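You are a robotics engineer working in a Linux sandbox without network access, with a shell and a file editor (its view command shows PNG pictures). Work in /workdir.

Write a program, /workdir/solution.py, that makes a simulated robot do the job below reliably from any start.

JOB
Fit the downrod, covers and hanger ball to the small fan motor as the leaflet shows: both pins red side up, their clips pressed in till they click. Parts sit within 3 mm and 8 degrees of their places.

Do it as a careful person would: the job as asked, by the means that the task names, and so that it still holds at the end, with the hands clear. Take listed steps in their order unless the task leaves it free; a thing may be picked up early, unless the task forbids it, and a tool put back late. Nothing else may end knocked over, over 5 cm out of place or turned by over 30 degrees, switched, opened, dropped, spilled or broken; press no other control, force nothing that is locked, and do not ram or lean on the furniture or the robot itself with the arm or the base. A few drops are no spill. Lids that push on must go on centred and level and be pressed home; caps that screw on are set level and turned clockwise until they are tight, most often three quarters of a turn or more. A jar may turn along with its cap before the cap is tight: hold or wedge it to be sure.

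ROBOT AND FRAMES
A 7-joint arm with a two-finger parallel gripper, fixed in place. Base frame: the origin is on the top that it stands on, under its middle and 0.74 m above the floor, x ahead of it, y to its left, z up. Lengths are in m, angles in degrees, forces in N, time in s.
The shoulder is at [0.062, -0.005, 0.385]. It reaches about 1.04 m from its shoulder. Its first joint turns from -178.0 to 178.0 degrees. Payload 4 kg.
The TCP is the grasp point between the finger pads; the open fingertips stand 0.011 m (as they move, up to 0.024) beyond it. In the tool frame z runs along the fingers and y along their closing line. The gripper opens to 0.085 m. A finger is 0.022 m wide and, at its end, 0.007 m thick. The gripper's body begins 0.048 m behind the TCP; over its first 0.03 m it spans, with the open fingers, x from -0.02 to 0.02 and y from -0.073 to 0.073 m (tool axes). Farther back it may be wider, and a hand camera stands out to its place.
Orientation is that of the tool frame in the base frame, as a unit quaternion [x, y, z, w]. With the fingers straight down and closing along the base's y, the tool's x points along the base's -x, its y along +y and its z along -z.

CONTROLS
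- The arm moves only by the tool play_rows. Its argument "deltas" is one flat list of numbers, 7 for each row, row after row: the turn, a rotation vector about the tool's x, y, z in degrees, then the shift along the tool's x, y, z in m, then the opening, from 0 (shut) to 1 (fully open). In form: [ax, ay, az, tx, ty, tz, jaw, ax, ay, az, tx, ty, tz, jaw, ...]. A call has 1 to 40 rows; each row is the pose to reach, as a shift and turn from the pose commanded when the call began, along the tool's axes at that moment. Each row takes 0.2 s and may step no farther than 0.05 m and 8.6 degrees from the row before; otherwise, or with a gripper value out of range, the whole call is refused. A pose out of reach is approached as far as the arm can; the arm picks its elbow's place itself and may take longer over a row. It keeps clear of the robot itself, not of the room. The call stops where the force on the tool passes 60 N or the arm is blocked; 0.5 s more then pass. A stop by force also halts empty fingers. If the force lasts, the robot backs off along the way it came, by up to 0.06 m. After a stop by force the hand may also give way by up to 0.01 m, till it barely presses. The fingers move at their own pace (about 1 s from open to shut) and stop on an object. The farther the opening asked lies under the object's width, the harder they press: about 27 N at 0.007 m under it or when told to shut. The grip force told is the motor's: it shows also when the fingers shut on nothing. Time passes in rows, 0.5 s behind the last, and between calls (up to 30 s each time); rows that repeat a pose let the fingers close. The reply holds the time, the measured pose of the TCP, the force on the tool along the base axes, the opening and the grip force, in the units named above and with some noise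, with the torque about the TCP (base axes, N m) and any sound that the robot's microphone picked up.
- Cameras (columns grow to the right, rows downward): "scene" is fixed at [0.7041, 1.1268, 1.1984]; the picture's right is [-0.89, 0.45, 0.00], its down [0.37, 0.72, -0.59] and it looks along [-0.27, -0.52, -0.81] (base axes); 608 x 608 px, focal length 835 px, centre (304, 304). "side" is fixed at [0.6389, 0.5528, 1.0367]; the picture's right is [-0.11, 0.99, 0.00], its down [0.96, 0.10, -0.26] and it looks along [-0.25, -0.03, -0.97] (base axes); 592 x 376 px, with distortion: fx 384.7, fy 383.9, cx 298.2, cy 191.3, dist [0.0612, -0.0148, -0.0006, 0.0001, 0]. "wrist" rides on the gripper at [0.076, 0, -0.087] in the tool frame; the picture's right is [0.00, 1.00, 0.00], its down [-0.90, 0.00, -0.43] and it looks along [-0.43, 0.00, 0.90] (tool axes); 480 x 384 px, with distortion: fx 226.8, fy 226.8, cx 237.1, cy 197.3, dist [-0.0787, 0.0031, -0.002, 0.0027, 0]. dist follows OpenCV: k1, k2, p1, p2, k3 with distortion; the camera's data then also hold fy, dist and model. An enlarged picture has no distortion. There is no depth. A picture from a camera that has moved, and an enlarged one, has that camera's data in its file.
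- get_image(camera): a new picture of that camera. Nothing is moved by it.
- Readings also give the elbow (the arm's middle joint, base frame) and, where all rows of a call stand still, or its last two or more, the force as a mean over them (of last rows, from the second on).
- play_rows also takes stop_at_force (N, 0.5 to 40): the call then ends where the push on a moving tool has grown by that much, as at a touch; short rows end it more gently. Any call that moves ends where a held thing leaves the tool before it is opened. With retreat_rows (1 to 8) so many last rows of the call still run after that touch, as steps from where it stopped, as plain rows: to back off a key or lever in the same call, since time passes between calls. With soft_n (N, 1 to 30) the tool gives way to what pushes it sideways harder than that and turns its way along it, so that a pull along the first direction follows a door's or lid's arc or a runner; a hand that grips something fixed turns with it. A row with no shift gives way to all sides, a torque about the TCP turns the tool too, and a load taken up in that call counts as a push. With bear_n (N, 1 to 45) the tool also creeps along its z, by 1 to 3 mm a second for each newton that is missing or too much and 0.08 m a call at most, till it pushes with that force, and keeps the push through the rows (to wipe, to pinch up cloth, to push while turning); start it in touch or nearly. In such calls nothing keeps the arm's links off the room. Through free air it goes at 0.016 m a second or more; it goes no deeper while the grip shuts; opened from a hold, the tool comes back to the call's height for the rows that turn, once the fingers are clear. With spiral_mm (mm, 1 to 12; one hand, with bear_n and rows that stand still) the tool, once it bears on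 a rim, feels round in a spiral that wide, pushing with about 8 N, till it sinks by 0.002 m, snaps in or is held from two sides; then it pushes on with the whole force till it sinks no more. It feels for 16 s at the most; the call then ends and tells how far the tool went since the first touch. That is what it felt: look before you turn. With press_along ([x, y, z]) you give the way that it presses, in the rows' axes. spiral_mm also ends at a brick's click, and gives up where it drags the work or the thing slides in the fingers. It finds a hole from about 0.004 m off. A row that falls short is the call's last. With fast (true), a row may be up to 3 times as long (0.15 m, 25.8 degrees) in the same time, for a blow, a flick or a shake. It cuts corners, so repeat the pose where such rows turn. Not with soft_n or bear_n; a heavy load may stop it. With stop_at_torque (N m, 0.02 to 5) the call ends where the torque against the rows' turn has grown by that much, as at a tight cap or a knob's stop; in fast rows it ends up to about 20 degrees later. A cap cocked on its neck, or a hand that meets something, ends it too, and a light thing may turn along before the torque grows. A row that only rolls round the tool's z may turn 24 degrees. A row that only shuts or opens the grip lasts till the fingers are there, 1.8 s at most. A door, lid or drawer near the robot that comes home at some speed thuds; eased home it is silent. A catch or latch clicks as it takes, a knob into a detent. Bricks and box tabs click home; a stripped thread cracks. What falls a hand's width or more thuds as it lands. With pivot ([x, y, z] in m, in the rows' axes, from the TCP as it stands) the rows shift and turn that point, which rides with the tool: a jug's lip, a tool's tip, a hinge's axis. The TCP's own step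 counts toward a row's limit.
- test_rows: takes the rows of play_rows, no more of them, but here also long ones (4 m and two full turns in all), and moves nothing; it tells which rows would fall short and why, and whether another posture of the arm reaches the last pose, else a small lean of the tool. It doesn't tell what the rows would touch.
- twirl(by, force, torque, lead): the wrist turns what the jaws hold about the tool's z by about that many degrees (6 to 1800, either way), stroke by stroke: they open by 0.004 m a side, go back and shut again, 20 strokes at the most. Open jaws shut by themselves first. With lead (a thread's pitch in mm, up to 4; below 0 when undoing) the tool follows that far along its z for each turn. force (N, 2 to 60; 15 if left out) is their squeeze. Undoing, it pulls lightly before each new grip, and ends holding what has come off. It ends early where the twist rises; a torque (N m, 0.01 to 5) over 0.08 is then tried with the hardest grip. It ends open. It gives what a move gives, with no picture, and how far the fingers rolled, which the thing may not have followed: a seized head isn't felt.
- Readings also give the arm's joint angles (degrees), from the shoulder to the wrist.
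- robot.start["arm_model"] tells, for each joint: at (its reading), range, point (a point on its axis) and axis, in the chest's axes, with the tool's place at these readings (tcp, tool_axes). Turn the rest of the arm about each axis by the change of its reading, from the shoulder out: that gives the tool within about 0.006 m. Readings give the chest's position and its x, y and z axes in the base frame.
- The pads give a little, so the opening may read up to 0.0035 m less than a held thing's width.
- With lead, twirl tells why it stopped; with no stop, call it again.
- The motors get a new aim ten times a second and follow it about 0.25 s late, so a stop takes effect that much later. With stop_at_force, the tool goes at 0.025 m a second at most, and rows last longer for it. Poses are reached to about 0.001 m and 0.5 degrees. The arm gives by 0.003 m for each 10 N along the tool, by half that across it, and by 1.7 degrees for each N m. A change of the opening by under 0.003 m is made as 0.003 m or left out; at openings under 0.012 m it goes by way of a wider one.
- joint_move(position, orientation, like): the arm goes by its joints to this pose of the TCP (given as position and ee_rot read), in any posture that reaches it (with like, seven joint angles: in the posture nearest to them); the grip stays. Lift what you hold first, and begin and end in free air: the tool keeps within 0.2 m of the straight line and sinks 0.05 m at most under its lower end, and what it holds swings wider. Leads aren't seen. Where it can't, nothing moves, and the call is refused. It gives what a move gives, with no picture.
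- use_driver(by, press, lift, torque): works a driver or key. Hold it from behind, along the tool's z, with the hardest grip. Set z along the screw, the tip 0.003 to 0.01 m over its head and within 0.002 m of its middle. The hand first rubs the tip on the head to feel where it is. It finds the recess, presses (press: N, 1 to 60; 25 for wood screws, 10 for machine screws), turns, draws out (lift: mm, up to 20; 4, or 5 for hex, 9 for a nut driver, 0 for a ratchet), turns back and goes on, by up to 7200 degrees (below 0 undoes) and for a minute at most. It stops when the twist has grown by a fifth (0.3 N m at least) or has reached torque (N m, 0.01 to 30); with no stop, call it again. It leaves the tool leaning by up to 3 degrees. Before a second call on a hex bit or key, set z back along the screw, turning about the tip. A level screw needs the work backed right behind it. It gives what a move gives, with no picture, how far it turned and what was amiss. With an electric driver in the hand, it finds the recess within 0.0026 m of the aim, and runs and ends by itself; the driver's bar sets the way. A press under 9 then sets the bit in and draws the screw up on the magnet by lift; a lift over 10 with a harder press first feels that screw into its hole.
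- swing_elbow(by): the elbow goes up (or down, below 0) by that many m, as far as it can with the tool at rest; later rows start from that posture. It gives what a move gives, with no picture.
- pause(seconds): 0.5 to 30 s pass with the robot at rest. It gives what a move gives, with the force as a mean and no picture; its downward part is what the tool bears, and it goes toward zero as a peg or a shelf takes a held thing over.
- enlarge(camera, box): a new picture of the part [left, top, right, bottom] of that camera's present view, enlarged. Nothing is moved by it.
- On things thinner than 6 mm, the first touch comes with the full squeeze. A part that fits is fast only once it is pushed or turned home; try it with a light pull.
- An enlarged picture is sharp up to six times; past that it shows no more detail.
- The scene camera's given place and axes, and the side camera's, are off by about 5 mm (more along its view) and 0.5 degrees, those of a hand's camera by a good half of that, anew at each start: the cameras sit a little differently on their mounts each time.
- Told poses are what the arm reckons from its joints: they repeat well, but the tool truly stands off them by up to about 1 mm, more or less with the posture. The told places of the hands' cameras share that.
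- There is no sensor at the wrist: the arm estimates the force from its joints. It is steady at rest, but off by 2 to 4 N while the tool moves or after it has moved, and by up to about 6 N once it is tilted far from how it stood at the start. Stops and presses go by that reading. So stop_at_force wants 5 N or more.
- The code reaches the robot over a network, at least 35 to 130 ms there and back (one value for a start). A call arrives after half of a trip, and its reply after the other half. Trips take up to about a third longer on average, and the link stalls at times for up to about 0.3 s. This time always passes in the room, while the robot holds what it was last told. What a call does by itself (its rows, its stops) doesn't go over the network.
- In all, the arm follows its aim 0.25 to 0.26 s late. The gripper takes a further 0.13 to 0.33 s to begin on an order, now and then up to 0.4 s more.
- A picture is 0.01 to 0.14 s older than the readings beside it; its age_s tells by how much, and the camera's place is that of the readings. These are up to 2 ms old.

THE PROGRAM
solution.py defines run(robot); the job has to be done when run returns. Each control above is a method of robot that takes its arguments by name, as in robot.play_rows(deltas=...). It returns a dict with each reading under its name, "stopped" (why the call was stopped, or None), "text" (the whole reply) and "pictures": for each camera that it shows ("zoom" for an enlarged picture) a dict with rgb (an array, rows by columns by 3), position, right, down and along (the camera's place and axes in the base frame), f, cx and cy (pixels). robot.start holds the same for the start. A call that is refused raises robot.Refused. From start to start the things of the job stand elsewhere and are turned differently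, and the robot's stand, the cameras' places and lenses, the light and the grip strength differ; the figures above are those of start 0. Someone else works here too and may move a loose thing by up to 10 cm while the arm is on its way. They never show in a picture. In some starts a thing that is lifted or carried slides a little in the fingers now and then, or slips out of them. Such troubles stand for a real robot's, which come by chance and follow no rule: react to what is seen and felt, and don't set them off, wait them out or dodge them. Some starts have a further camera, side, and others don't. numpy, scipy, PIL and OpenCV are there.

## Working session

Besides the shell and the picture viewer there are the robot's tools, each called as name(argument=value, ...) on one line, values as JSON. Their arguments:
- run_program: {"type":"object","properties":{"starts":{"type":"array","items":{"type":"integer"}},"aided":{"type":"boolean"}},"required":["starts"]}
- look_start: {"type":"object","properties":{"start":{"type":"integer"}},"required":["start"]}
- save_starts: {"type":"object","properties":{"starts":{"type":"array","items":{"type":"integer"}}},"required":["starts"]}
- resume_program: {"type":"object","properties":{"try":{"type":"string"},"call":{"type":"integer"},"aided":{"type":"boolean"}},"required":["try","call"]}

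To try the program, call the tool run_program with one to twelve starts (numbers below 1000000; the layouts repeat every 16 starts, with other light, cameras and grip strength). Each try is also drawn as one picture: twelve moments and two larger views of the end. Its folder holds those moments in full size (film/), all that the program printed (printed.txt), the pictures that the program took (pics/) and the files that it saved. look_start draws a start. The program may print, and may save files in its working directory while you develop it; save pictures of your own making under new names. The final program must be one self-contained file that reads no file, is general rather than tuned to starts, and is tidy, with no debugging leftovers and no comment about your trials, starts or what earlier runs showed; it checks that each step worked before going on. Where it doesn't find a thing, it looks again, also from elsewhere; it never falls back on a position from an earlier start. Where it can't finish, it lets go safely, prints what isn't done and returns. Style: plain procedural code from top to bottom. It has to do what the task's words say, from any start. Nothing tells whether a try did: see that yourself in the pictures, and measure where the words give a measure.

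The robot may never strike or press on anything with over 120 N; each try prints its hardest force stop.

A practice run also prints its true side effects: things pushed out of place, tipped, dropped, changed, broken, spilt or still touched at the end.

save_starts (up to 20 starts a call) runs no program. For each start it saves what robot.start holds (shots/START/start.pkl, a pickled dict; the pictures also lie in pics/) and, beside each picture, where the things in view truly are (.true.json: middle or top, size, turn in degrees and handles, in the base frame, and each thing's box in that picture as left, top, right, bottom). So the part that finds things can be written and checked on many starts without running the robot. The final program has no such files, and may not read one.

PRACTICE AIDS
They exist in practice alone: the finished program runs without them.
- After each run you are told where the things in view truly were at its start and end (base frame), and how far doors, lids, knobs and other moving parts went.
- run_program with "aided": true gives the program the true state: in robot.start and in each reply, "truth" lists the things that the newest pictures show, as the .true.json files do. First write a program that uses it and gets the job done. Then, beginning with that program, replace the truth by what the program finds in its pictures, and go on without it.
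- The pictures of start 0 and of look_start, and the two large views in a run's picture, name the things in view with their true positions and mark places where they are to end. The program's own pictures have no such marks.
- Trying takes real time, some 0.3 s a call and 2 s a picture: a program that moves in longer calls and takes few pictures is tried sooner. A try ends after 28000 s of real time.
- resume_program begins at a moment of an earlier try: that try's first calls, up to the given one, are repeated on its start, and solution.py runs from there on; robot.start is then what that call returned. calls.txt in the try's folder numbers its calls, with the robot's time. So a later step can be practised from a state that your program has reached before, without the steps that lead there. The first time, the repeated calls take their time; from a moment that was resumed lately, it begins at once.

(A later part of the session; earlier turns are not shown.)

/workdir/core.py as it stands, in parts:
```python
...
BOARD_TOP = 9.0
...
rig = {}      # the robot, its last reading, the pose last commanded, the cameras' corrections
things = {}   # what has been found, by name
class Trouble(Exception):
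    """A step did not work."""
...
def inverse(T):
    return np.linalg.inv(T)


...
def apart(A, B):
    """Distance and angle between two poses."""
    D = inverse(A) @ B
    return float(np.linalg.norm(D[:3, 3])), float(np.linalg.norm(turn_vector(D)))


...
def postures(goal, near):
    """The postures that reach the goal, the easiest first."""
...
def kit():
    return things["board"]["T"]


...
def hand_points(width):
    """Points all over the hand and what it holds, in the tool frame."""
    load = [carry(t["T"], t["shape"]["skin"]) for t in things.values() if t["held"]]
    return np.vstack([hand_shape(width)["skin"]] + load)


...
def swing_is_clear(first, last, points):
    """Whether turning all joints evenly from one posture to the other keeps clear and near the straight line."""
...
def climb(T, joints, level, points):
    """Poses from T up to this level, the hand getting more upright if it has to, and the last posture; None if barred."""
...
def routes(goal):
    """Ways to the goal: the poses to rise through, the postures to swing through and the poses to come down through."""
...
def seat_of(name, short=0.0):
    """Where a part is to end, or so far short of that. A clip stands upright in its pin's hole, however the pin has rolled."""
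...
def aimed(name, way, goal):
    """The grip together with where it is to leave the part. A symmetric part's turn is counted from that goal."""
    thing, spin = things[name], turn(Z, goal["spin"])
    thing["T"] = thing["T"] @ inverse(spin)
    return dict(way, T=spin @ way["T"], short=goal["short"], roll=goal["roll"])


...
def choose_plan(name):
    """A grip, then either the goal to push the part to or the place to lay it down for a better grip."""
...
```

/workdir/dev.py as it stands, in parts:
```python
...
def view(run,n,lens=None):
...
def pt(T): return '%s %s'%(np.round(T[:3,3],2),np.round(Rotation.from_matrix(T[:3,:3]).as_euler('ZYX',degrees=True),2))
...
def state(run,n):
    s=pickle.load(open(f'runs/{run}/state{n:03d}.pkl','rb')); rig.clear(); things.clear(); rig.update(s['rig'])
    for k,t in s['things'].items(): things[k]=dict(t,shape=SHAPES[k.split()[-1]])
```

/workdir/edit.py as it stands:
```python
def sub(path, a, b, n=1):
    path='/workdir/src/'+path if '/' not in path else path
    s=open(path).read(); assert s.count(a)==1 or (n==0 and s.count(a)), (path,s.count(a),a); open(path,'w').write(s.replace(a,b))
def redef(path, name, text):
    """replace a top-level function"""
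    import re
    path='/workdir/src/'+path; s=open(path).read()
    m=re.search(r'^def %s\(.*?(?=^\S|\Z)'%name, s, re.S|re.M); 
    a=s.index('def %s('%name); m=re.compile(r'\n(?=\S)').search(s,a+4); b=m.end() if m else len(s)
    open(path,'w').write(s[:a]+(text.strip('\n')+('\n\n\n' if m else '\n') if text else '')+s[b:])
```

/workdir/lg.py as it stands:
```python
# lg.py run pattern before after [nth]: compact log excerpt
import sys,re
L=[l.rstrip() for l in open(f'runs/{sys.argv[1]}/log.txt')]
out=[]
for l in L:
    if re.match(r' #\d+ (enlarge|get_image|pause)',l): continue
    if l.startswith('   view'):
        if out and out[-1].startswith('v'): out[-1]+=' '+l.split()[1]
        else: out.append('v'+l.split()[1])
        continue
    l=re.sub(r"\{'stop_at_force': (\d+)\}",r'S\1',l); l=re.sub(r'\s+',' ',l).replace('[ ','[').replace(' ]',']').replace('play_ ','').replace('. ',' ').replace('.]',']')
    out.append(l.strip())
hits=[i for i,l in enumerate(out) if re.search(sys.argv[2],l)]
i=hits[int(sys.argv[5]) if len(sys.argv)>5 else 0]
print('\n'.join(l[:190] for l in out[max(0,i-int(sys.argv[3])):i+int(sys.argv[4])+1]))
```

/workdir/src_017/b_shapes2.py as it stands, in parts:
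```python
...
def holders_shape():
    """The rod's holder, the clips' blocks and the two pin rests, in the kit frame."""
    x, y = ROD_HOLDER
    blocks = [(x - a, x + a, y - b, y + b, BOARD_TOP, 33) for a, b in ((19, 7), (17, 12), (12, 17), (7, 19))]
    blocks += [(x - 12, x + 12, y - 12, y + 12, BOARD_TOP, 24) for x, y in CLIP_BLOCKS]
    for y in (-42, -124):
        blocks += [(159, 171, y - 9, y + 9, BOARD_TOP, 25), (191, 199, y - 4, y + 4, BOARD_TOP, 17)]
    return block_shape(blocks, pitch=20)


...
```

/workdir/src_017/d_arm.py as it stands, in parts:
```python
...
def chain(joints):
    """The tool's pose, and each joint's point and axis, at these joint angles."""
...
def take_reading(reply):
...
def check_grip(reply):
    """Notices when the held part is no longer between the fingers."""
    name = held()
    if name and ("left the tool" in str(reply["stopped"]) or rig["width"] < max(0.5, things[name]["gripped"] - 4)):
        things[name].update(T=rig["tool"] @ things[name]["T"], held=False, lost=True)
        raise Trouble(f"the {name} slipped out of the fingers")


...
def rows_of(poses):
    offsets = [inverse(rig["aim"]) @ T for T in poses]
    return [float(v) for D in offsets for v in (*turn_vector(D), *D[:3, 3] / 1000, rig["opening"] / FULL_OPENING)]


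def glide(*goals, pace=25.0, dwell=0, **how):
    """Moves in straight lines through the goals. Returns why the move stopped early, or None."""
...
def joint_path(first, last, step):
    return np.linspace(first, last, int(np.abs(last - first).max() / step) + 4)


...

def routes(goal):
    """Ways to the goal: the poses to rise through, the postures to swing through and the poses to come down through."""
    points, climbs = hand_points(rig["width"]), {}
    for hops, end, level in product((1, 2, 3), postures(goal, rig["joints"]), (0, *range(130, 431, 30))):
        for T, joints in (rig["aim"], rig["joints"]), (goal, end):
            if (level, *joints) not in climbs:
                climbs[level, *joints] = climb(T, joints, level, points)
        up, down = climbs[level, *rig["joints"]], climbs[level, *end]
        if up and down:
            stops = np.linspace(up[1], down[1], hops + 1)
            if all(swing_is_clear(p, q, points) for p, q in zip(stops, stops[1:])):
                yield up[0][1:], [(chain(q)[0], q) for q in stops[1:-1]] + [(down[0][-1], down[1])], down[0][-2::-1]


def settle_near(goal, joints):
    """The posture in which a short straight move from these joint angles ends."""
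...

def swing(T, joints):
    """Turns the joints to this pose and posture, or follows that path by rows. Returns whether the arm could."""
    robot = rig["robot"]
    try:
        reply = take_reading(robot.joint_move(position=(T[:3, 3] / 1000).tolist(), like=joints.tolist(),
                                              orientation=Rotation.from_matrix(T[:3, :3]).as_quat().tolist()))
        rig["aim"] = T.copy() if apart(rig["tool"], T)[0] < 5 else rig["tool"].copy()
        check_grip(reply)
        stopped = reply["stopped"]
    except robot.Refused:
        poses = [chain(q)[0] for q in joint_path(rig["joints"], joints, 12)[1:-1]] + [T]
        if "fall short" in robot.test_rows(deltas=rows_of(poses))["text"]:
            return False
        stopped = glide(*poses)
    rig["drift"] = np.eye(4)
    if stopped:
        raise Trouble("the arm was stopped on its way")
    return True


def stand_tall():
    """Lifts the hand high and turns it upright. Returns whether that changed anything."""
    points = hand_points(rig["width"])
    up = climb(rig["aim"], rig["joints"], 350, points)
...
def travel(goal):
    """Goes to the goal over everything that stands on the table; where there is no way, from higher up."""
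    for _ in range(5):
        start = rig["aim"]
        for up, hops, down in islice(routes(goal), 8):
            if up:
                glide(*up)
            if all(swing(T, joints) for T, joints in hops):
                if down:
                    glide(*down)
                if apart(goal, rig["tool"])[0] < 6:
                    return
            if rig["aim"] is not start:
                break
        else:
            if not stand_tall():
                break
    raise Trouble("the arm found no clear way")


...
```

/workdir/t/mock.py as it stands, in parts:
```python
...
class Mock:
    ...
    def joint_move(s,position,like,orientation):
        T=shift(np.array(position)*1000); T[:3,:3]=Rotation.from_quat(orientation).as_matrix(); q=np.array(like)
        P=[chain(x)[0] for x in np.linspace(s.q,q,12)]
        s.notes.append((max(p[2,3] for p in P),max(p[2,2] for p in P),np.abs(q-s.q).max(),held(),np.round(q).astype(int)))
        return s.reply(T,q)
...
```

```bash
cd /workdir && cat > t/q2.py <<'E'
from dev import *
import glob,core
run='017_start137'
state(run,521)
way,goal,place=choose_plan('ball'); way=aimed('ball',way,goal)
v=view(run,222); T=v['reading']; q=rig['joints']; print(q)
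Tb,h=v['things']['ball']
rig.update(aim=T,tool=T,width=32); things['ball'].update(T=Tb,held=True,way=way)
G=seat_of('ball',72)@inverse(Tb); print(pt(inverse(kit())@G))
P=postures(G,q); print(P)
pts=hand_points(32)
for lv in (0,130,160,190,220,280,340,400):
    up,down=climb(T,q,lv,pts),climb(G,P[0],lv,pts)
    print(lv,up is not None,down is not None, up and down and swing_is_clear(up[1],down[1],pts))
for r in islice(routes(G),3): print([np.round(h[1]) for h in r[1]], len(r[0]))
E
python3 -m t.q2; python3 lg.py 017_start137 "TROUBLE the arm" 12 32 | grep -v test_rows | cut -c1-170
```

```text
[ 47.7  71.   32.5  44.7 152.9 -60.2 153.6]
[ -3.53   0.8  319.79] [-14.68 -12.05 180.  ]
[array([19.84, 20.63, -1.02, 99.2 , -2.18, 48.31, 10.83]), array([  53.06,   24.59,   45.78,  100.38,  153.14,  -52.99, -146.75])]
0 True True False
130 True True False
160 True True False
190 True True False
220 True True False
280 True True False
340 True True False
400 True True False
[array([  53.,   25.,   46.,  100.,  153.,  -53., -147.])] 2
[array([  53.,   25.,   46.,  100.,  153.,  -53., -147.])] 2
[array([  53.,   25.,   46.,  100.,  153.,  -53., -147.])] 2
REFUSED joint_move it found no way there; nothing moved [53 25 46 100 153 -53 -147]
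REFUSED joint_move it found no way there; nothing moved [53 25 46 100 153 -53 -147]
REFUSED joint_move it found no way there; nothing moved [53 25 46 100 153 -53 -147]
REFUSED joint_move it found no way there; nothing moved [53 25 46 100 153 -53 -147]
#564 t 975.2 [272.1 57.3 281] [-45.1 -11.7 -179.9] F [2.1 0.6 -0] w 32.0
REFUSED joint_move it found no way there; nothing moved [53 25 46 100 153 -53 -147]
TROUBLE the arm found no clear way
>> recover ball
>> put_aside ball
>> lay_down ball
REFUSED joint_move it found no way there; nothing moved [29 55 17 56 79 -21 70]
#567 t 986.8 [430.8 -94.4 413.4] [119.3 59.8 131.5] F [2.7 0.7 -2.6] w 32.0
REFUSED joint_move it found no way there; nothing moved [14 49 -0 81 3 39 -11]
#569 t 993.1 [77.7 -138.1 160.4] [-40.4 -11.5 -179.8] F [2.5 0.2 -0.7] w 32.0
#570 t 994.2 [77.8 -138.1 107.1] [-40.3 -11.9 -179.9] F [2.2 1.1 -1.1] w 32.0
v223 224
OBSERVE ok ['ball'] [] 0.90 [[0.92, 1.0], [0.88, 1.0]] drift [0 0 0.3] [0 -0 0]
ball change [-0.5 0.2 -0.3] [-2.8 -0.5 -0] now [80.7 -139.4 53.9] [-27.9 -0.6 -0.1]
#574 S6 t 998.3 [77.2 -139.3 68.1] [-37.2 -11.2 -180] F [2.2 0.2 -0.6] w 32.0
#575 S6 t 1000.1 [78.5 -138.8 63.2] [-37.2 -11.3 -180] F [3.3 0.3 0.6] w 32.0
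>> let_go ball
#576 t 1001.5 [78.6 -138.8 62.2] [-37.2 -11.3 -180] F [2.9 0.6 -1] w 50.0
#577 t 1003.8 [78.6 -138.8 112.3] [-37.2 -11.3 -180] F [2.8 2 -0] w 50.0
#578 joint t 1005.3 [88.9 -144.9 188.3] [-32 -10.2 180] F [1.3 0.4 -0.4] w 50.0 [12 48 -1 74 1 47 -1]
v225 226
LIKELIEST ball of 48 q 0.91 colour 0.99 [81.7 -139.9 10] [-25 0 -0] cpu 2
RECOGNISE ball True True [80.1 -140 9.6] [-24.8 0.1 0] cpu 3
PLAN ball cpu 4 ('[0 0 53.8] [-15 0 180]', 'cost 0', 'direct short 0 roll 0')
>> pick ball
#582 joint t 1014.1 [81.9 -140.2 109.2] [-39.9 -0 -179.8] F [1.3 1 -0] w 50.0 [13 60 0 64 0 56 -8]
v227 228
OBSERVE ok ['ball'] [] 0.94 [[0.97, 1.0], [0.91, 1.0]] drift [0.1 -0 0] [0 -0 0]
ball change [-0.3 0.1 -0.1] [0 0.1 0.1] now [81.4 -139.7 9.9] [-25 0.1 0.1]
#586 S8 t 1018.6 [80.3 -139.7 78.4] [-39.8 0 179.7] F [1.1 -0.1 -0.6] w 50.0
v229 230
OBSERVE ok ['ball'] [] 0.94 [[0.96, 1.0], [0.93, 0.69]] drift [0.2 -0.1 0.1] [0 -0 0]
ball change [0 -0 -0] [-0 0 0] now [81.4 -139.7 9.9] [-25 0.2 0.1]
```

```bash
cd /workdir && cat > e1.py <<'E'
from edit import *
# --- routes / swing
redef('d_arm.py','routes','''
def routes(goal):
    """Ways to the goal: the poses to rise through, the postures to swing through and the poses to come down through."""
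    points, ends, climbs = hand_points(rig["width"]), postures(goal, rig["joints"]), {}
    for rank, hops in sorted(product(range(len(ends)), (1, 2, 3)), key=lambda pair: 1.5 * pair[0] + pair[1]):
        for level in (0, *range(130, 431, 30)):
            for T, joints in (rig["aim"], rig["joints"]), (goal, ends[rank]):
                if (level, *joints) not in climbs:
                    climbs[level, *joints] = climb(T, joints, level, points)
            up, down = climbs[level, *rig["joints"]], climbs[level, *ends[rank]]
            stops = np.linspace(up[1], down[1], hops + 1) if up and down else []
            if len(stops) and all(swing_is_clear(p, q, points) for p, q in zip(stops, stops[1:])):
                yield up[0][1:], [(chain(q)[0], q) for q in stops[1:-1]] + [(down[0][-1], down[1])], down[0][-2::-1]
                break
''')
redef('d_arm.py','swing','''
def swing(T, joints):
    """Turns the joints to this pose and posture; if that is refused, goes by rows or in halves. Returns whether the arm could."""
    robot = rig["robot"]
    try:
        reply = take_reading(robot.joint_move(position=(T[:3, 3] / 1000).tolist(), like=joints.tolist(),
                                              orientation=Rotation.from_matrix(T[:3, :3]).as_quat().tolist()))
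        rig["aim"] = T.copy() if apart(rig["tool"], T)[0] < 5 else rig["tool"].copy()
        check_grip(reply)
        stopped = reply["stopped"]
    except robot.Refused:
        poses = [chain(q)[0] for q in joint_path(rig["joints"], joints, 12)[1:-1]] + [T]
        if "fall short" in robot.test_rows(deltas=rows_of(poses))["text"]:
            half, before = (joints - rig["joints"]) / 2, rig["joints"]
            if np.abs(half).max() < 30 or not swing(chain(before + half)[0], before + half):
                return False
            return np.abs(before + half - rig["joints"]).max() < 25 and swing(T, joints)
        stopped = glide(*poses)
    rig["drift"] = np.eye(4)
    if stopped:
        raise Trouble("the arm was stopped on its way")
    return True
''')
sub('d_arm.py','for _ in range(5):\n        start = rig["aim"]','for _ in range(6):\n        start = rig["aim"]')
sub('d_arm.py','''        start = rig["aim"]
        for up, hops, down in islice(routes(goal), 8):
            if up:
                glide(*up)
''','''        start = rig["aim"]
        for up, hops, down in routes(goal):
            if up:
                glide(*up)
''')
# --- holders: the ball's peg
sub('b_shapes2.py','''"""The rod's holder, the clips' blocks and the two pin rests, in the kit frame."""''','''"""The rod's holder, the ball's peg, the clips' blocks and the two pin rests, in the kit frame."""''')
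sub('b_shapes2.py','''    for y in (-42, -124):''','''    blocks.append((267, 283, 47, 63, BOARD_TOP, 30))
    for y in (-42, -124):''')
E
python3 e1.py; sed -n '/^def travel/,/^# ---/p' src/d_arm.py; python3 -m t.crop peg "(275,55,20)" 40 017_start132:276 017_start132:1 2>&1 | tail -3; cat t/crop.py
```

```text
def travel(goal):
    """Goes to the goal over everything that stands on the table; where there is no way, from higher up."""
    for _ in range(6):
        start = rig["aim"]
        for up, hops, down in routes(goal):
            if up:
                glide(*up)
            if all(swing(T, joints) for T, joints in hops):
                if down:
                    glide(*down)
                if apart(goal, rig["tool"])[0] < 6:
                    return
            if rig["aim"] is not start:
                break
        else:
            if not stand_tall():
                break
    raise Trouble("the arm found no clear way")


# ---------------------------------------------------------------- taking pictures
    b=B[name]; c=project(v,carry(placed(b,v),point)); r=half*pixels_per_mm(v,b); s=100/r
      ~^^^^^^
KeyError: 'peg'
# crop.py name half_mm scale_to  run:id ... : crops round the part's point with and without outline
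from dev import *
import sys
name=sys.argv[1].replace('_',' '); point=np.array(eval(sys.argv[2]),float); half=float(sys.argv[3]); top=[];bot=[]
for a in sys.argv[4:]:
    run,n=a.split(':'); v=view(run if '_' in run else '016_start'+run,int(n)); B={k:dict(T=T,held=h,shape=SHAPES[k.split()[-1]]) for k,(T,h) in v['things'].items()}
    b=B[name]; c=project(v,carry(placed(b,v),point)); r=half*pixels_per_mm(v,b); s=100/r
    M=np.array([[s,0,100-s*c[0]],[0,s,100-s*c[1]]]); im=cv2.warpAffine(v['rgb'],M,(200,200),flags=cv2.INTER_CUBIC); top.append(im.copy())
    P,_=outline(v,b,list(B.values()))
    for u in project(v,carry(placed(b,v),P)):
        x,y=(M@[*u,1]).round().astype(int)
        if 0<=x<200 and 0<=y<200: im[y,x]=(255,0,255)
    cv2.putText(im,a,(2,12),0,.45,(0,255,255)); bot.append(im)
tile(top+bot,len(top),'v/a.png'); print('ok')
```

```bash
cd /workdir && wc -l src/*.py && cat build.sh && cat edit.py
```

```text
   104 src/a_head.py
   136 src/b_shapes.py
    88 src/b_shapes2.py
   282 src/c_vision.py
   395 src/d_arm.py
   215 src/e_plan.py
    93 src/f_kit.py
   237 src/g_find.py
   597 src/h_fit.py
  2147 total
#!/bin/bash
# build.sh [test.py]: concatenates src into solution.py (with dev tracing and a test's run() if given); always refreshes core.py
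cd /workdir; cat src/*.py > core.py
if [ -n "$1" ]; then cat core.py t/trace.py $1 > solution.py; else cp core.py solution.py; fi
python3 -m py_compile solution.py
def sub(path, a, b, n=1):
    path='/workdir/src/'+path if '/' not in path else path
    s=open(path).read(); assert s.count(a)==1 or (n==0 and s.count(a)), (path,s.count(a),a); open(path,'w').write(s.replace(a,b))
def redef(path, name, text):
    """replace a top-level function"""
    import re
    path='/workdir/src/'+path; s=open(path).read()
    m=re.search(r'^def %s\(.*?(?=^\S|\Z)'%name, s, re.S|re.M); 
    a=s.index('def %s('%name); m=re.compile(r'\n(?=\S)').search(s,a+4); b=m.end() if m else len(s)
    open(path,'w').write(s[:a]+(text.strip('\n')+('\n\n\n' if m else '\n') if text else '')+s[b:])
```

```bash
cd /workdir && cat src/a_head.py src/b_shapes.py src/b_shapes2.py
```

```text
"""Fits the downrod, pins, clips, covers and hanger ball to the fan motor.

Lengths are in mm, angles in degrees, poses are 4 x 4 matrices in the base frame.
The kit frame has its origin on the table under the motor's axis, x along the
coupling's cross hole towards the downrod's holder and y towards the leaflet.
Parts are measured by fitting their outlines to the edges in enlarged pictures.
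"""
from contextlib import suppress
from functools import cache
from itertools import islice, product

import cv2
import numpy as np
from scipy.linalg import block_diag
from scipy.spatial.transform import Rotation

X, Y, Z = np.eye(3)
FULL_OPENING = 85.0
BOARD_TOP = 9.0
ROD_HOLDER = (175, 65)
CLIP_BLOCKS = ((-145, -112), (-205, -112))
ROD_LENGTH = 152.0
LOWER_HOLE = 107.0     # height of the coupling's cross hole
BALL_HOLE = 32.0       # height of the ball's cross hole over its foot
SLEEVE = 16.0          # outer radius of the coupling and of the ball's neck
PIN_LENGTH = 43.2      # from the head to the tip
PIN_HOLE = 36.55       # from the head to the hole for the clip
WIRE = 1.4
OVER_LOOSE_PARTS = 105.0

rig = {}      # the robot, its last reading, the pose last commanded, the cameras' corrections
things = {}   # what has been found, by name


class Trouble(Exception):
    """A step did not work."""


class Impasse(Trouble):
    """Trying the step again would not help."""


# ---------------------------------------------------------------- poses

def unit(v):
    return v / np.maximum(np.linalg.norm(v, axis=-1, keepdims=True), 1e-9)


def shift(x, y=None, z=None):
    T = np.eye(4)
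    T[:3, 3] = x if y is None else (x, y, z)
    return T


def turn(axis, degrees=1.0):
    T = np.eye(4)
    T[:3, :3] = cv2.Rodrigues(np.radians(degrees) * np.asarray(axis, float))[0]
    return T


def inverse(T):
    return np.linalg.inv(T)


def carry(T, points):
    return np.asarray(points, float) @ T[:3, :3].T + T[:3, 3]


def turn_vector(T):
    return Rotation.from_matrix(T[:3, :3]).as_rotvec(degrees=True)


def turned_about(T, point, rotation):
    return shift(point) @ rotation @ shift(-np.asarray(point)) @ T


def angle_between(a, b):
    return float(np.degrees(np.arccos(np.clip(unit(a) @ unit(b), -1, 1))))


def aligning(a, b):
    """The least turn that brings direction a onto b."""
    return turn(unit(np.cross(a, b)), angle_between(a, b))


def heading(v):
    return float(np.degrees(np.arctan2(v[1], v[0])))


def wrapped(degrees, period=360.0):
    return (degrees + period / 2) % period - period / 2


def apart(A, B):
    """Distance and angle between two poses."""
    D = inverse(A) @ B
    return float(np.linalg.norm(D[:3, 3])), float(np.linalg.norm(turn_vector(D)))


def hand_turn(azimuth, lean=0.0):
    """Fingers down with the camera towards the azimuth; the hand leans that way too, or away if lean < 0."""
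    return turn(Z, azimuth) @ turn(Y, lean) @ turn(X, 180)


# ---------------------------------------------------------------- shapes

def stroke(corners, pitch=1.0):
    """Points with tangents (rows of six) along a line through the corners."""
    corners, rows = np.asarray(corners, float), []
    for a, b in zip(corners, corners[1:]):
        count = max(1, round(np.linalg.norm(b - a) / pitch))
        rows += [np.r_[a + (b - a) * (k + 0.5) / count, unit(b - a)] for k in range(count)]
    return np.array(rows)


def circle(radius, z, count=48):
    a = np.linspace(0, 2 * np.pi, count, endpoint=False)
    return np.c_[radius * np.cos(a), radius * np.sin(a), np.full(count, z), -np.sin(a), np.cos(a), np.zeros(count)]


def rectangle(x0, x1, y0, y1, z, pitch=1.0):
    return stroke([(x0, y0, z), (x1, y0, z), (x1, y1, z), (x0, y1, z), (x0, y0, z)], pitch)


def moved(T, rows):
    return np.c_[carry(T, rows[:, :3]), rows[:, 3:] @ T[:3, :3].T]


def both_sides(rows):
    return np.vstack([rows, moved(turn(Z, 180), rows)])


def cross_hole(wall, radius, z):
    """The rims of a hole along x through a tube about z."""
    a = np.linspace(0, 2 * np.pi, 25)
    y = radius * np.cos(a)
    return both_sides(stroke(np.c_[np.sqrt(wall ** 2 - y ** 2), y, z + radius * np.sin(a)], 9))


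def box_distance(points, middle, half):
    over = np.abs(points - middle) - half
    return np.linalg.norm(np.maximum(over, 0), axis=-1) + np.minimum(over.max(axis=-1), 0)


def turned_shape(profile, rims, flanks, marks=(), pitch=2.0):
    """A part that is round about z.

    profile: its section as (radius, z) corners, anticlockwise; rims: the corners that show as circles;
    flanks: the sides, by their first corner, that show as silhouettes; marks: further edges."""
    profile = np.asarray(profile, float)
    radius, low, high = profile[:, 0].max(), profile[:, 1].min(), profile[:, 1].max()
    section = np.zeros((int(5 * (high - low)) + 21, int(5 * radius) + 11), np.uint8)
    cv2.fillPoly(section, [np.round(5 * (profile - [0, low - 2])).astype(np.int32)], 1)
    field = (cv2.distanceTransform(1 - section, cv2.DIST_L2, 5) - cv2.distanceTransform(section, cv2.DIST_L2, 5)) / 5

    def distance(points):
        r, z = np.hypot(points[..., 0], points[..., 1]), points[..., 2]
        r_in, z_in = np.minimum(r, radius + 1.8), np.clip(z, low - 1.8, high + 1.8)
        return field[(5 * (z_in - low + 2) + 0.5).astype(int), (5 * r_in + 0.5).astype(int)] + np.hypot(r - r_in, z - z_in)

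    flat = np.c_[profile, np.zeros(len(profile))]
    return dict(lines=np.vstack([circle(*profile[k], int(36 + profile[k, 0])) for k in rims] + list(marks)),
                flanks=np.vstack([stroke(flat[k:k + 2], pitch) for k in flanks]), axis=np.eye(4), plain=not marks,
                distance=distance, solid=lambda points: distance(points) < -0.45,
                skin=np.vstack([circle(r, z, 12)[:, :3] for r, z in np.r_[profile, stroke(flat, 15)[:, :2]]]),
                bound=(np.array([0, 0, (low + high) / 2]), np.hypot(radius, (high - low) / 2)))


def block_shape(blocks, lines=np.zeros((0, 6)), pitch=7.0):
    """A part made of blocks, each (x0, x1, y0, y1, z0, z1), with the edges that show."""
    spans = np.sort(np.asarray(blocks, float).reshape(-1, 3, 2), axis=2)
    skin = []
    for span in spans:
        grid = np.stack(np.meshgrid(*[np.linspace(a, b, int((b - a) / pitch) + 2) for a, b in span]), -1).reshape(-1, 3)
        skin.append(grid[np.any((grid == span[:, 0]) | (grid == span[:, 1]), axis=1)])
    low, high = spans[:, :, 0].min(axis=0), spans[:, :, 1].max(axis=0)

    def solid(points):
        inside, (x, y, z) = np.zeros(points.shape[:-1], bool), np.moveaxis(points, -1, 0)
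        for (x0, x1), (y0, y1), (z0, z1) in spans + [0.45, -0.45]:
            inside |= (x > x0) & (x < x1) & (y > y0) & (y < y1) & (z > z0) & (z < z1)
        return inside

    return dict(lines=lines, solid=solid, skin=np.vstack(skin), bound=((low + high) / 2, np.linalg.norm(high - low) / 2),
                distance=lambda points: np.min([box_distance(points, s.mean(axis=1), np.ptp(s, axis=1) / 2) for s in spans], axis=0))


def edges_from(shape, eye):
    """Points and tangents of a shape's edges and of its silhouette as seen from the eye."""
    rows = [shape["lines"]]
    if "flanks" in shape:
        e = carry(inverse(shape["axis"]), eye)
        r, z, _, dr, dz, _ = shape["flanks"].T
        cosine = (r + dr / dz * (e[2] - z)) / max(np.hypot(e[0], e[1]), 1e-6)
        r, z, dr, dz, cosine = (v[np.abs(cosine) < 0.97] for v in (r, z, dr, dz, cosine))
        for side in (-1, 1):
            a = np.arctan2(e[1], e[0]) + side * np.arccos(cosine)
            points = np.c_[r * np.cos(a), r * np.sin(a), z]
            normals = np.c_[dz * np.cos(a), dz * np.sin(a), -dr]
            rows.append(moved(shape["axis"], np.c_[points, unit(np.cross(normals, e - points))]))
    rows = np.vstack(rows)
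    return rows[:, :3], rows[:, 3:]


def fingertip(width):
    """How far the fingertips stand beyond the TCP at this opening."""
    return float(np.sqrt(57.15 ** 2 - (width / 2 - 5.7) ** 2) - 32.4)


def hand_shape(width):
    width = round(2 * width) / 2
    if ("hand", width) not in rig:
        half, tip = width / 2, fingertip(width)
        blocks = [(-20, 20, -42, 42, -85, -48), (-39, 39, -39, 39, -190, -82), (-60, -37, -15, 15, -120, -79),
                  (62, 98, -14, 14, -116, -80), (39, 62, -8, 8, -128, -100), (39, 77, -46, 46, -180, -135)]
        for s in (-1, 1):
            blocks += [(-11, 11, s * half, s * (half + 6.6), tip - 37.5, tip),
                       (-7, 7, s * (half + 6), s * (half + 13.3), tip - 44, tip - 5.5),
                       (-13, 13, s * (half + 2), s * (half + 31), tip - 56, tip - 43)]
            for k in (0.2, 0.5, 0.8):
                inner, outer, z = np.array([half + 4, half + 33, tip - 54]) * (1 - k) + k * np.array([7, 57 + 0.4 * half, -66])
                blocks += [(-19.5, 19.5, s * inner, s * (inner + 20), z - 9, z + 5), (-11, 11, s * inner, s * outer, z - 9, z + 5)]
        shape = block_shape(blocks, pitch=9.0)
        tips = [stroke([(-x, half + y, tip - z), (x, half + y, tip - z)], 2) for x, y, z in ((11, 6.6, 0), (7, 13.3, 5.5))]
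        rig["hand", width] = dict(shape, skin=np.vstack([shape["skin"], both_sides(np.vstack(tips))[:, :3]]))
    return rig["hand", width]


def fingers_shape(width):
    """The edges of the fingers that the wrist camera sees."""
    half, tip, lines = width / 2 + 0.1, fingertip(width), []
    for s in (-1, 1):
        inner, outer = s * (half + 1.6), s * (half + 6.65)
        lines += [stroke([(x, y, tip - 36.5), (x, y, tip - 4)]) for x, y in ((11, inner), (11, outer), (-11, s * half))]
        lines += [stroke([(x, inner, z), (x, outer, z)], 0.3)[2:-2] for x, z in ((11, tip - 37.45), (10.1, tip - 0.9))]
        lines.append(stroke([(6.8, s * (half + 13.7), tip - 30), (6.8, s * (half + 13.7), tip - 12)]))
        lines.append(stroke([(6.8, s * (half + 8), tip - 5.65), (6.8, s * (half + 10.5), tip - 5.65)], 0.3))
    return dict(hand_shape(width), lines=np.vstack(lines))


def motor_shape():
    return turned_shape(
        [(0, 9), (90, 9), (105, 30), (105, 52), (98, 66), (80, 76), (50, 81), (28, 82), (28, 84), (16, 84),
         (16, 123), (13.7, 123), (11.2, 120), (11.2, 91), (0, 91)], rims=(8, 10, 11, 12), flanks=(9,), pitch=1.2,
        marks=[both_sides(rectangle(16.5, 26.5, -1.5, 1.5, 84.2, 0.5)), cross_hole(16, 3.35, LOWER_HOLE)])


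def board_shape():
    lines = np.vstack([rectangle(-360, 360, -190, 130, z, 7) for z in (0, BOARD_TOP)])
    return block_shape([(-360, 360, -190, 130, 0, BOARD_TOP)], lines, pitch=50)


def holders_shape():
    """The rod's holder, the ball's peg, the clips' blocks and the two pin rests, in the kit frame."""
    x, y = ROD_HOLDER
    blocks = [(x - a, x + a, y - b, y + b, BOARD_TOP, 33) for a, b in ((19, 7), (17, 12), (12, 17), (7, 19))]
    blocks += [(x - 12, x + 12, y - 12, y + 12, BOARD_TOP, 24) for x, y in CLIP_BLOCKS]
    blocks.append((267, 283, 47, 63, BOARD_TOP, 30))
    for y in (-42, -124):
        blocks += [(159, 171, y - 9, y + 9, BOARD_TOP, 25), (191, 199, y - 4, y + 4, BOARD_TOP, 17)]
    return block_shape(blocks, pitch=20)


def rod_shape():
    line = [stroke([(10.75, y, 24), (10.75, y, 128)], 2.5) for y in (-0.8, 0.8)]
    return turned_shape([(8.4, 0), (10.65, 0), (10.65, ROD_LENGTH - 0.4), (10.4, ROD_LENGTH), (8.4, ROD_LENGTH)],
                        rims=(1, 3, 4), flanks=(1,),
                        marks=[both_sides(np.vstack(line)), cross_hole(10.65, 3.35, 16), cross_hole(10.65, 3.35, 136)])


def cover_shape():
    return turned_shape([(41, 0), (43.2, 0), (41.2, 8), (40.2, 18), (39.2, 35), (37.2, 52), (32.7, 62), (18, 62), (18, 79.5),
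                         (13.55, 88), (11.6, 88), (11.6, 62), (14, 58), (30, 58), (35, 35)],
                        rims=(1, 6, 9, 10), flanks=(1, 2, 3, 4, 5, 7, 8))


def ring_shape():
    return turned_shape([(20.5, 0), (29, 0), (29, 10), (20.5, 10), (18.7, 8), (18.7, 2)],
                        rims=(0, 1, 2, 3, 4, 5), flanks=(1,), pitch=1.0)


def canopy_shape():
    return turned_shape([(19, 0), (27.05, 0), (27.05, 13), (39.5, 20), (51, 30), (56.4, 41), (60.15, 52), (58.7, 52), (53, 41),
                         (47, 31.5), (37, 22.5), (26, 15), (24, 3), (19, 2)], rims=(1, 6, 13), flanks=(1, 2, 3, 4, 5))


def ball_shape():
    return turned_shape([(11.2, 0), (16.7, 0), (21, 8), (23.1, 18.8), (16, 18.8), (16, 50.2), (15, 51.2), (6.9, 51.2),
                         (6.9, 48), (11.2, 48)], rims=(3, 6, 7), flanks=(1, 2, 4), pitch=1.2,
                        marks=[both_sides(rectangle(8.1, 14.3, -1.6, 1.6, 51.4, 0.5)), cross_hole(16, 3.3, BALL_HOLE)])


def pin_shape():
    """Origin where the shank leaves the head; the shank runs along -x and the red face looks along z."""
    shank = turned_shape([(0, -PIN_LENGTH), (1.3, -PIN_LENGTH), (3, -39.4), (3, 0), (0, 0)], rims=(1,), flanks=(1, 2), pitch=0.8)
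    axis, a = turn(Y, 90), np.linspace(0, 2 * np.pi, 25)
    hole = stroke(np.c_[1.62 * np.cos(a) - PIN_HOLE, 1.62 * np.sin(a), np.sqrt(9 - (1.62 * np.sin(a)) ** 2)], 9)
    head = block_shape([(0, 11, -6, 6, -7, 7)], pitch=6)
    corners = np.array([(x, y, z) for x in (0.27, 10.7) for y in (-5.75, 5.75) for z in (-6.75, 6.75)])
    edges = [stroke([corners[i], corners[i + k]], 0.8)[1:-1] for k in (1, 2, 4) for i in range(8) if not i & k]
    lines = [moved(axis, shank["lines"][::3]), hole, moved(turn(X, 180), hole), *edges,
             rectangle(0.78, 10.2, -5.25, 5.25, 7.1, 0.6)]
    return dict(lines=np.vstack(lines), flanks=shank["flanks"], axis=axis, bound=(np.array([-16.0, 0, 0]), 29.0),
                solid=lambda points: head["solid"](points) | shank["solid"](points @ axis[:3, :3]),
                distance=lambda points: np.minimum(head["distance"](points), shank["distance"](points @ axis[:3, :3])),
                skin=np.vstack([head["skin"], carry(axis, shank["skin"][::3])]))


def clip_shape():
    """Origin at the tip of the straight leg; the loop stands along z and bulges along y."""
    course = [(0, 0), (0, 24.3), (-1.2, 27.5), (-3, 30.2), (-3.4, 33.8), (-2.8, 37.5), (0, 39.8), (3.6, 40.6), (6.9, 39.5),
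              (9.4, 37), (9.8, 34), (8.8, 29.3), (6.9, 24), (1.8, 14.4), (2.2, 12.8), (4.5, 10), (4.2, 6.5), (7.2, 0)]
    wire = stroke([(0, y, z) for y, z in course], 0.6)
    return dict(block_shape([(-0.7, 0.7, -4, 10.5, 0, 41.3)], wire), wire=True, solid=lambda points: points[..., 0] > np.inf)


SHAPES = dict(motor=motor_shape(), board=board_shape(), holders=holders_shape(), rod=rod_shape(), cover=cover_shape(),
              ring=ring_shape(), canopy=canopy_shape(), ball=ball_shape(), pin=pin_shape(), clip=clip_shape())
STAND = block_shape([(-85, 140, -140, 240, 0, 115), (-90, -5, 135, 220, 100, 1200)], pitch=500)   # the robot's plate and pole

# Colours, points that have them, and the way that these must face to be seen, if any.
PAINT = dict(
    rod=[("white", circle(5, z, 4)[:, :3], None) for z in (50, 120)], cover=[("white", circle(26, 45, 10)[:, :3], None)],
    ring=[("brass", circle(24, 6, 10)[:, :3], None)], canopy=[("white", circle(44, 26, 10)[:, :3], None)],
    ball=[("black", circle(14, 25, 10)[:, :3], None), ("red", np.array([(x, 0, 51.4) for x in (-12, -10, 10, 12)]), Z)], clip=[],
    pin=[("grey", np.outer(range(-32, -2, 6), X), None), ("other", carry(shift(-20, 0, 0) @ turn(Y, 90), circle(11, 0, 10)[:, :3]), None)] + [
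        ("grey" if roll else "red", carry(turn(X, roll), circle(2, 6.5, 4)[:, :3] + 5.5 * X), turn(X, roll)[:3, 2])
        for roll in (0, 90, 180, 270)])
```

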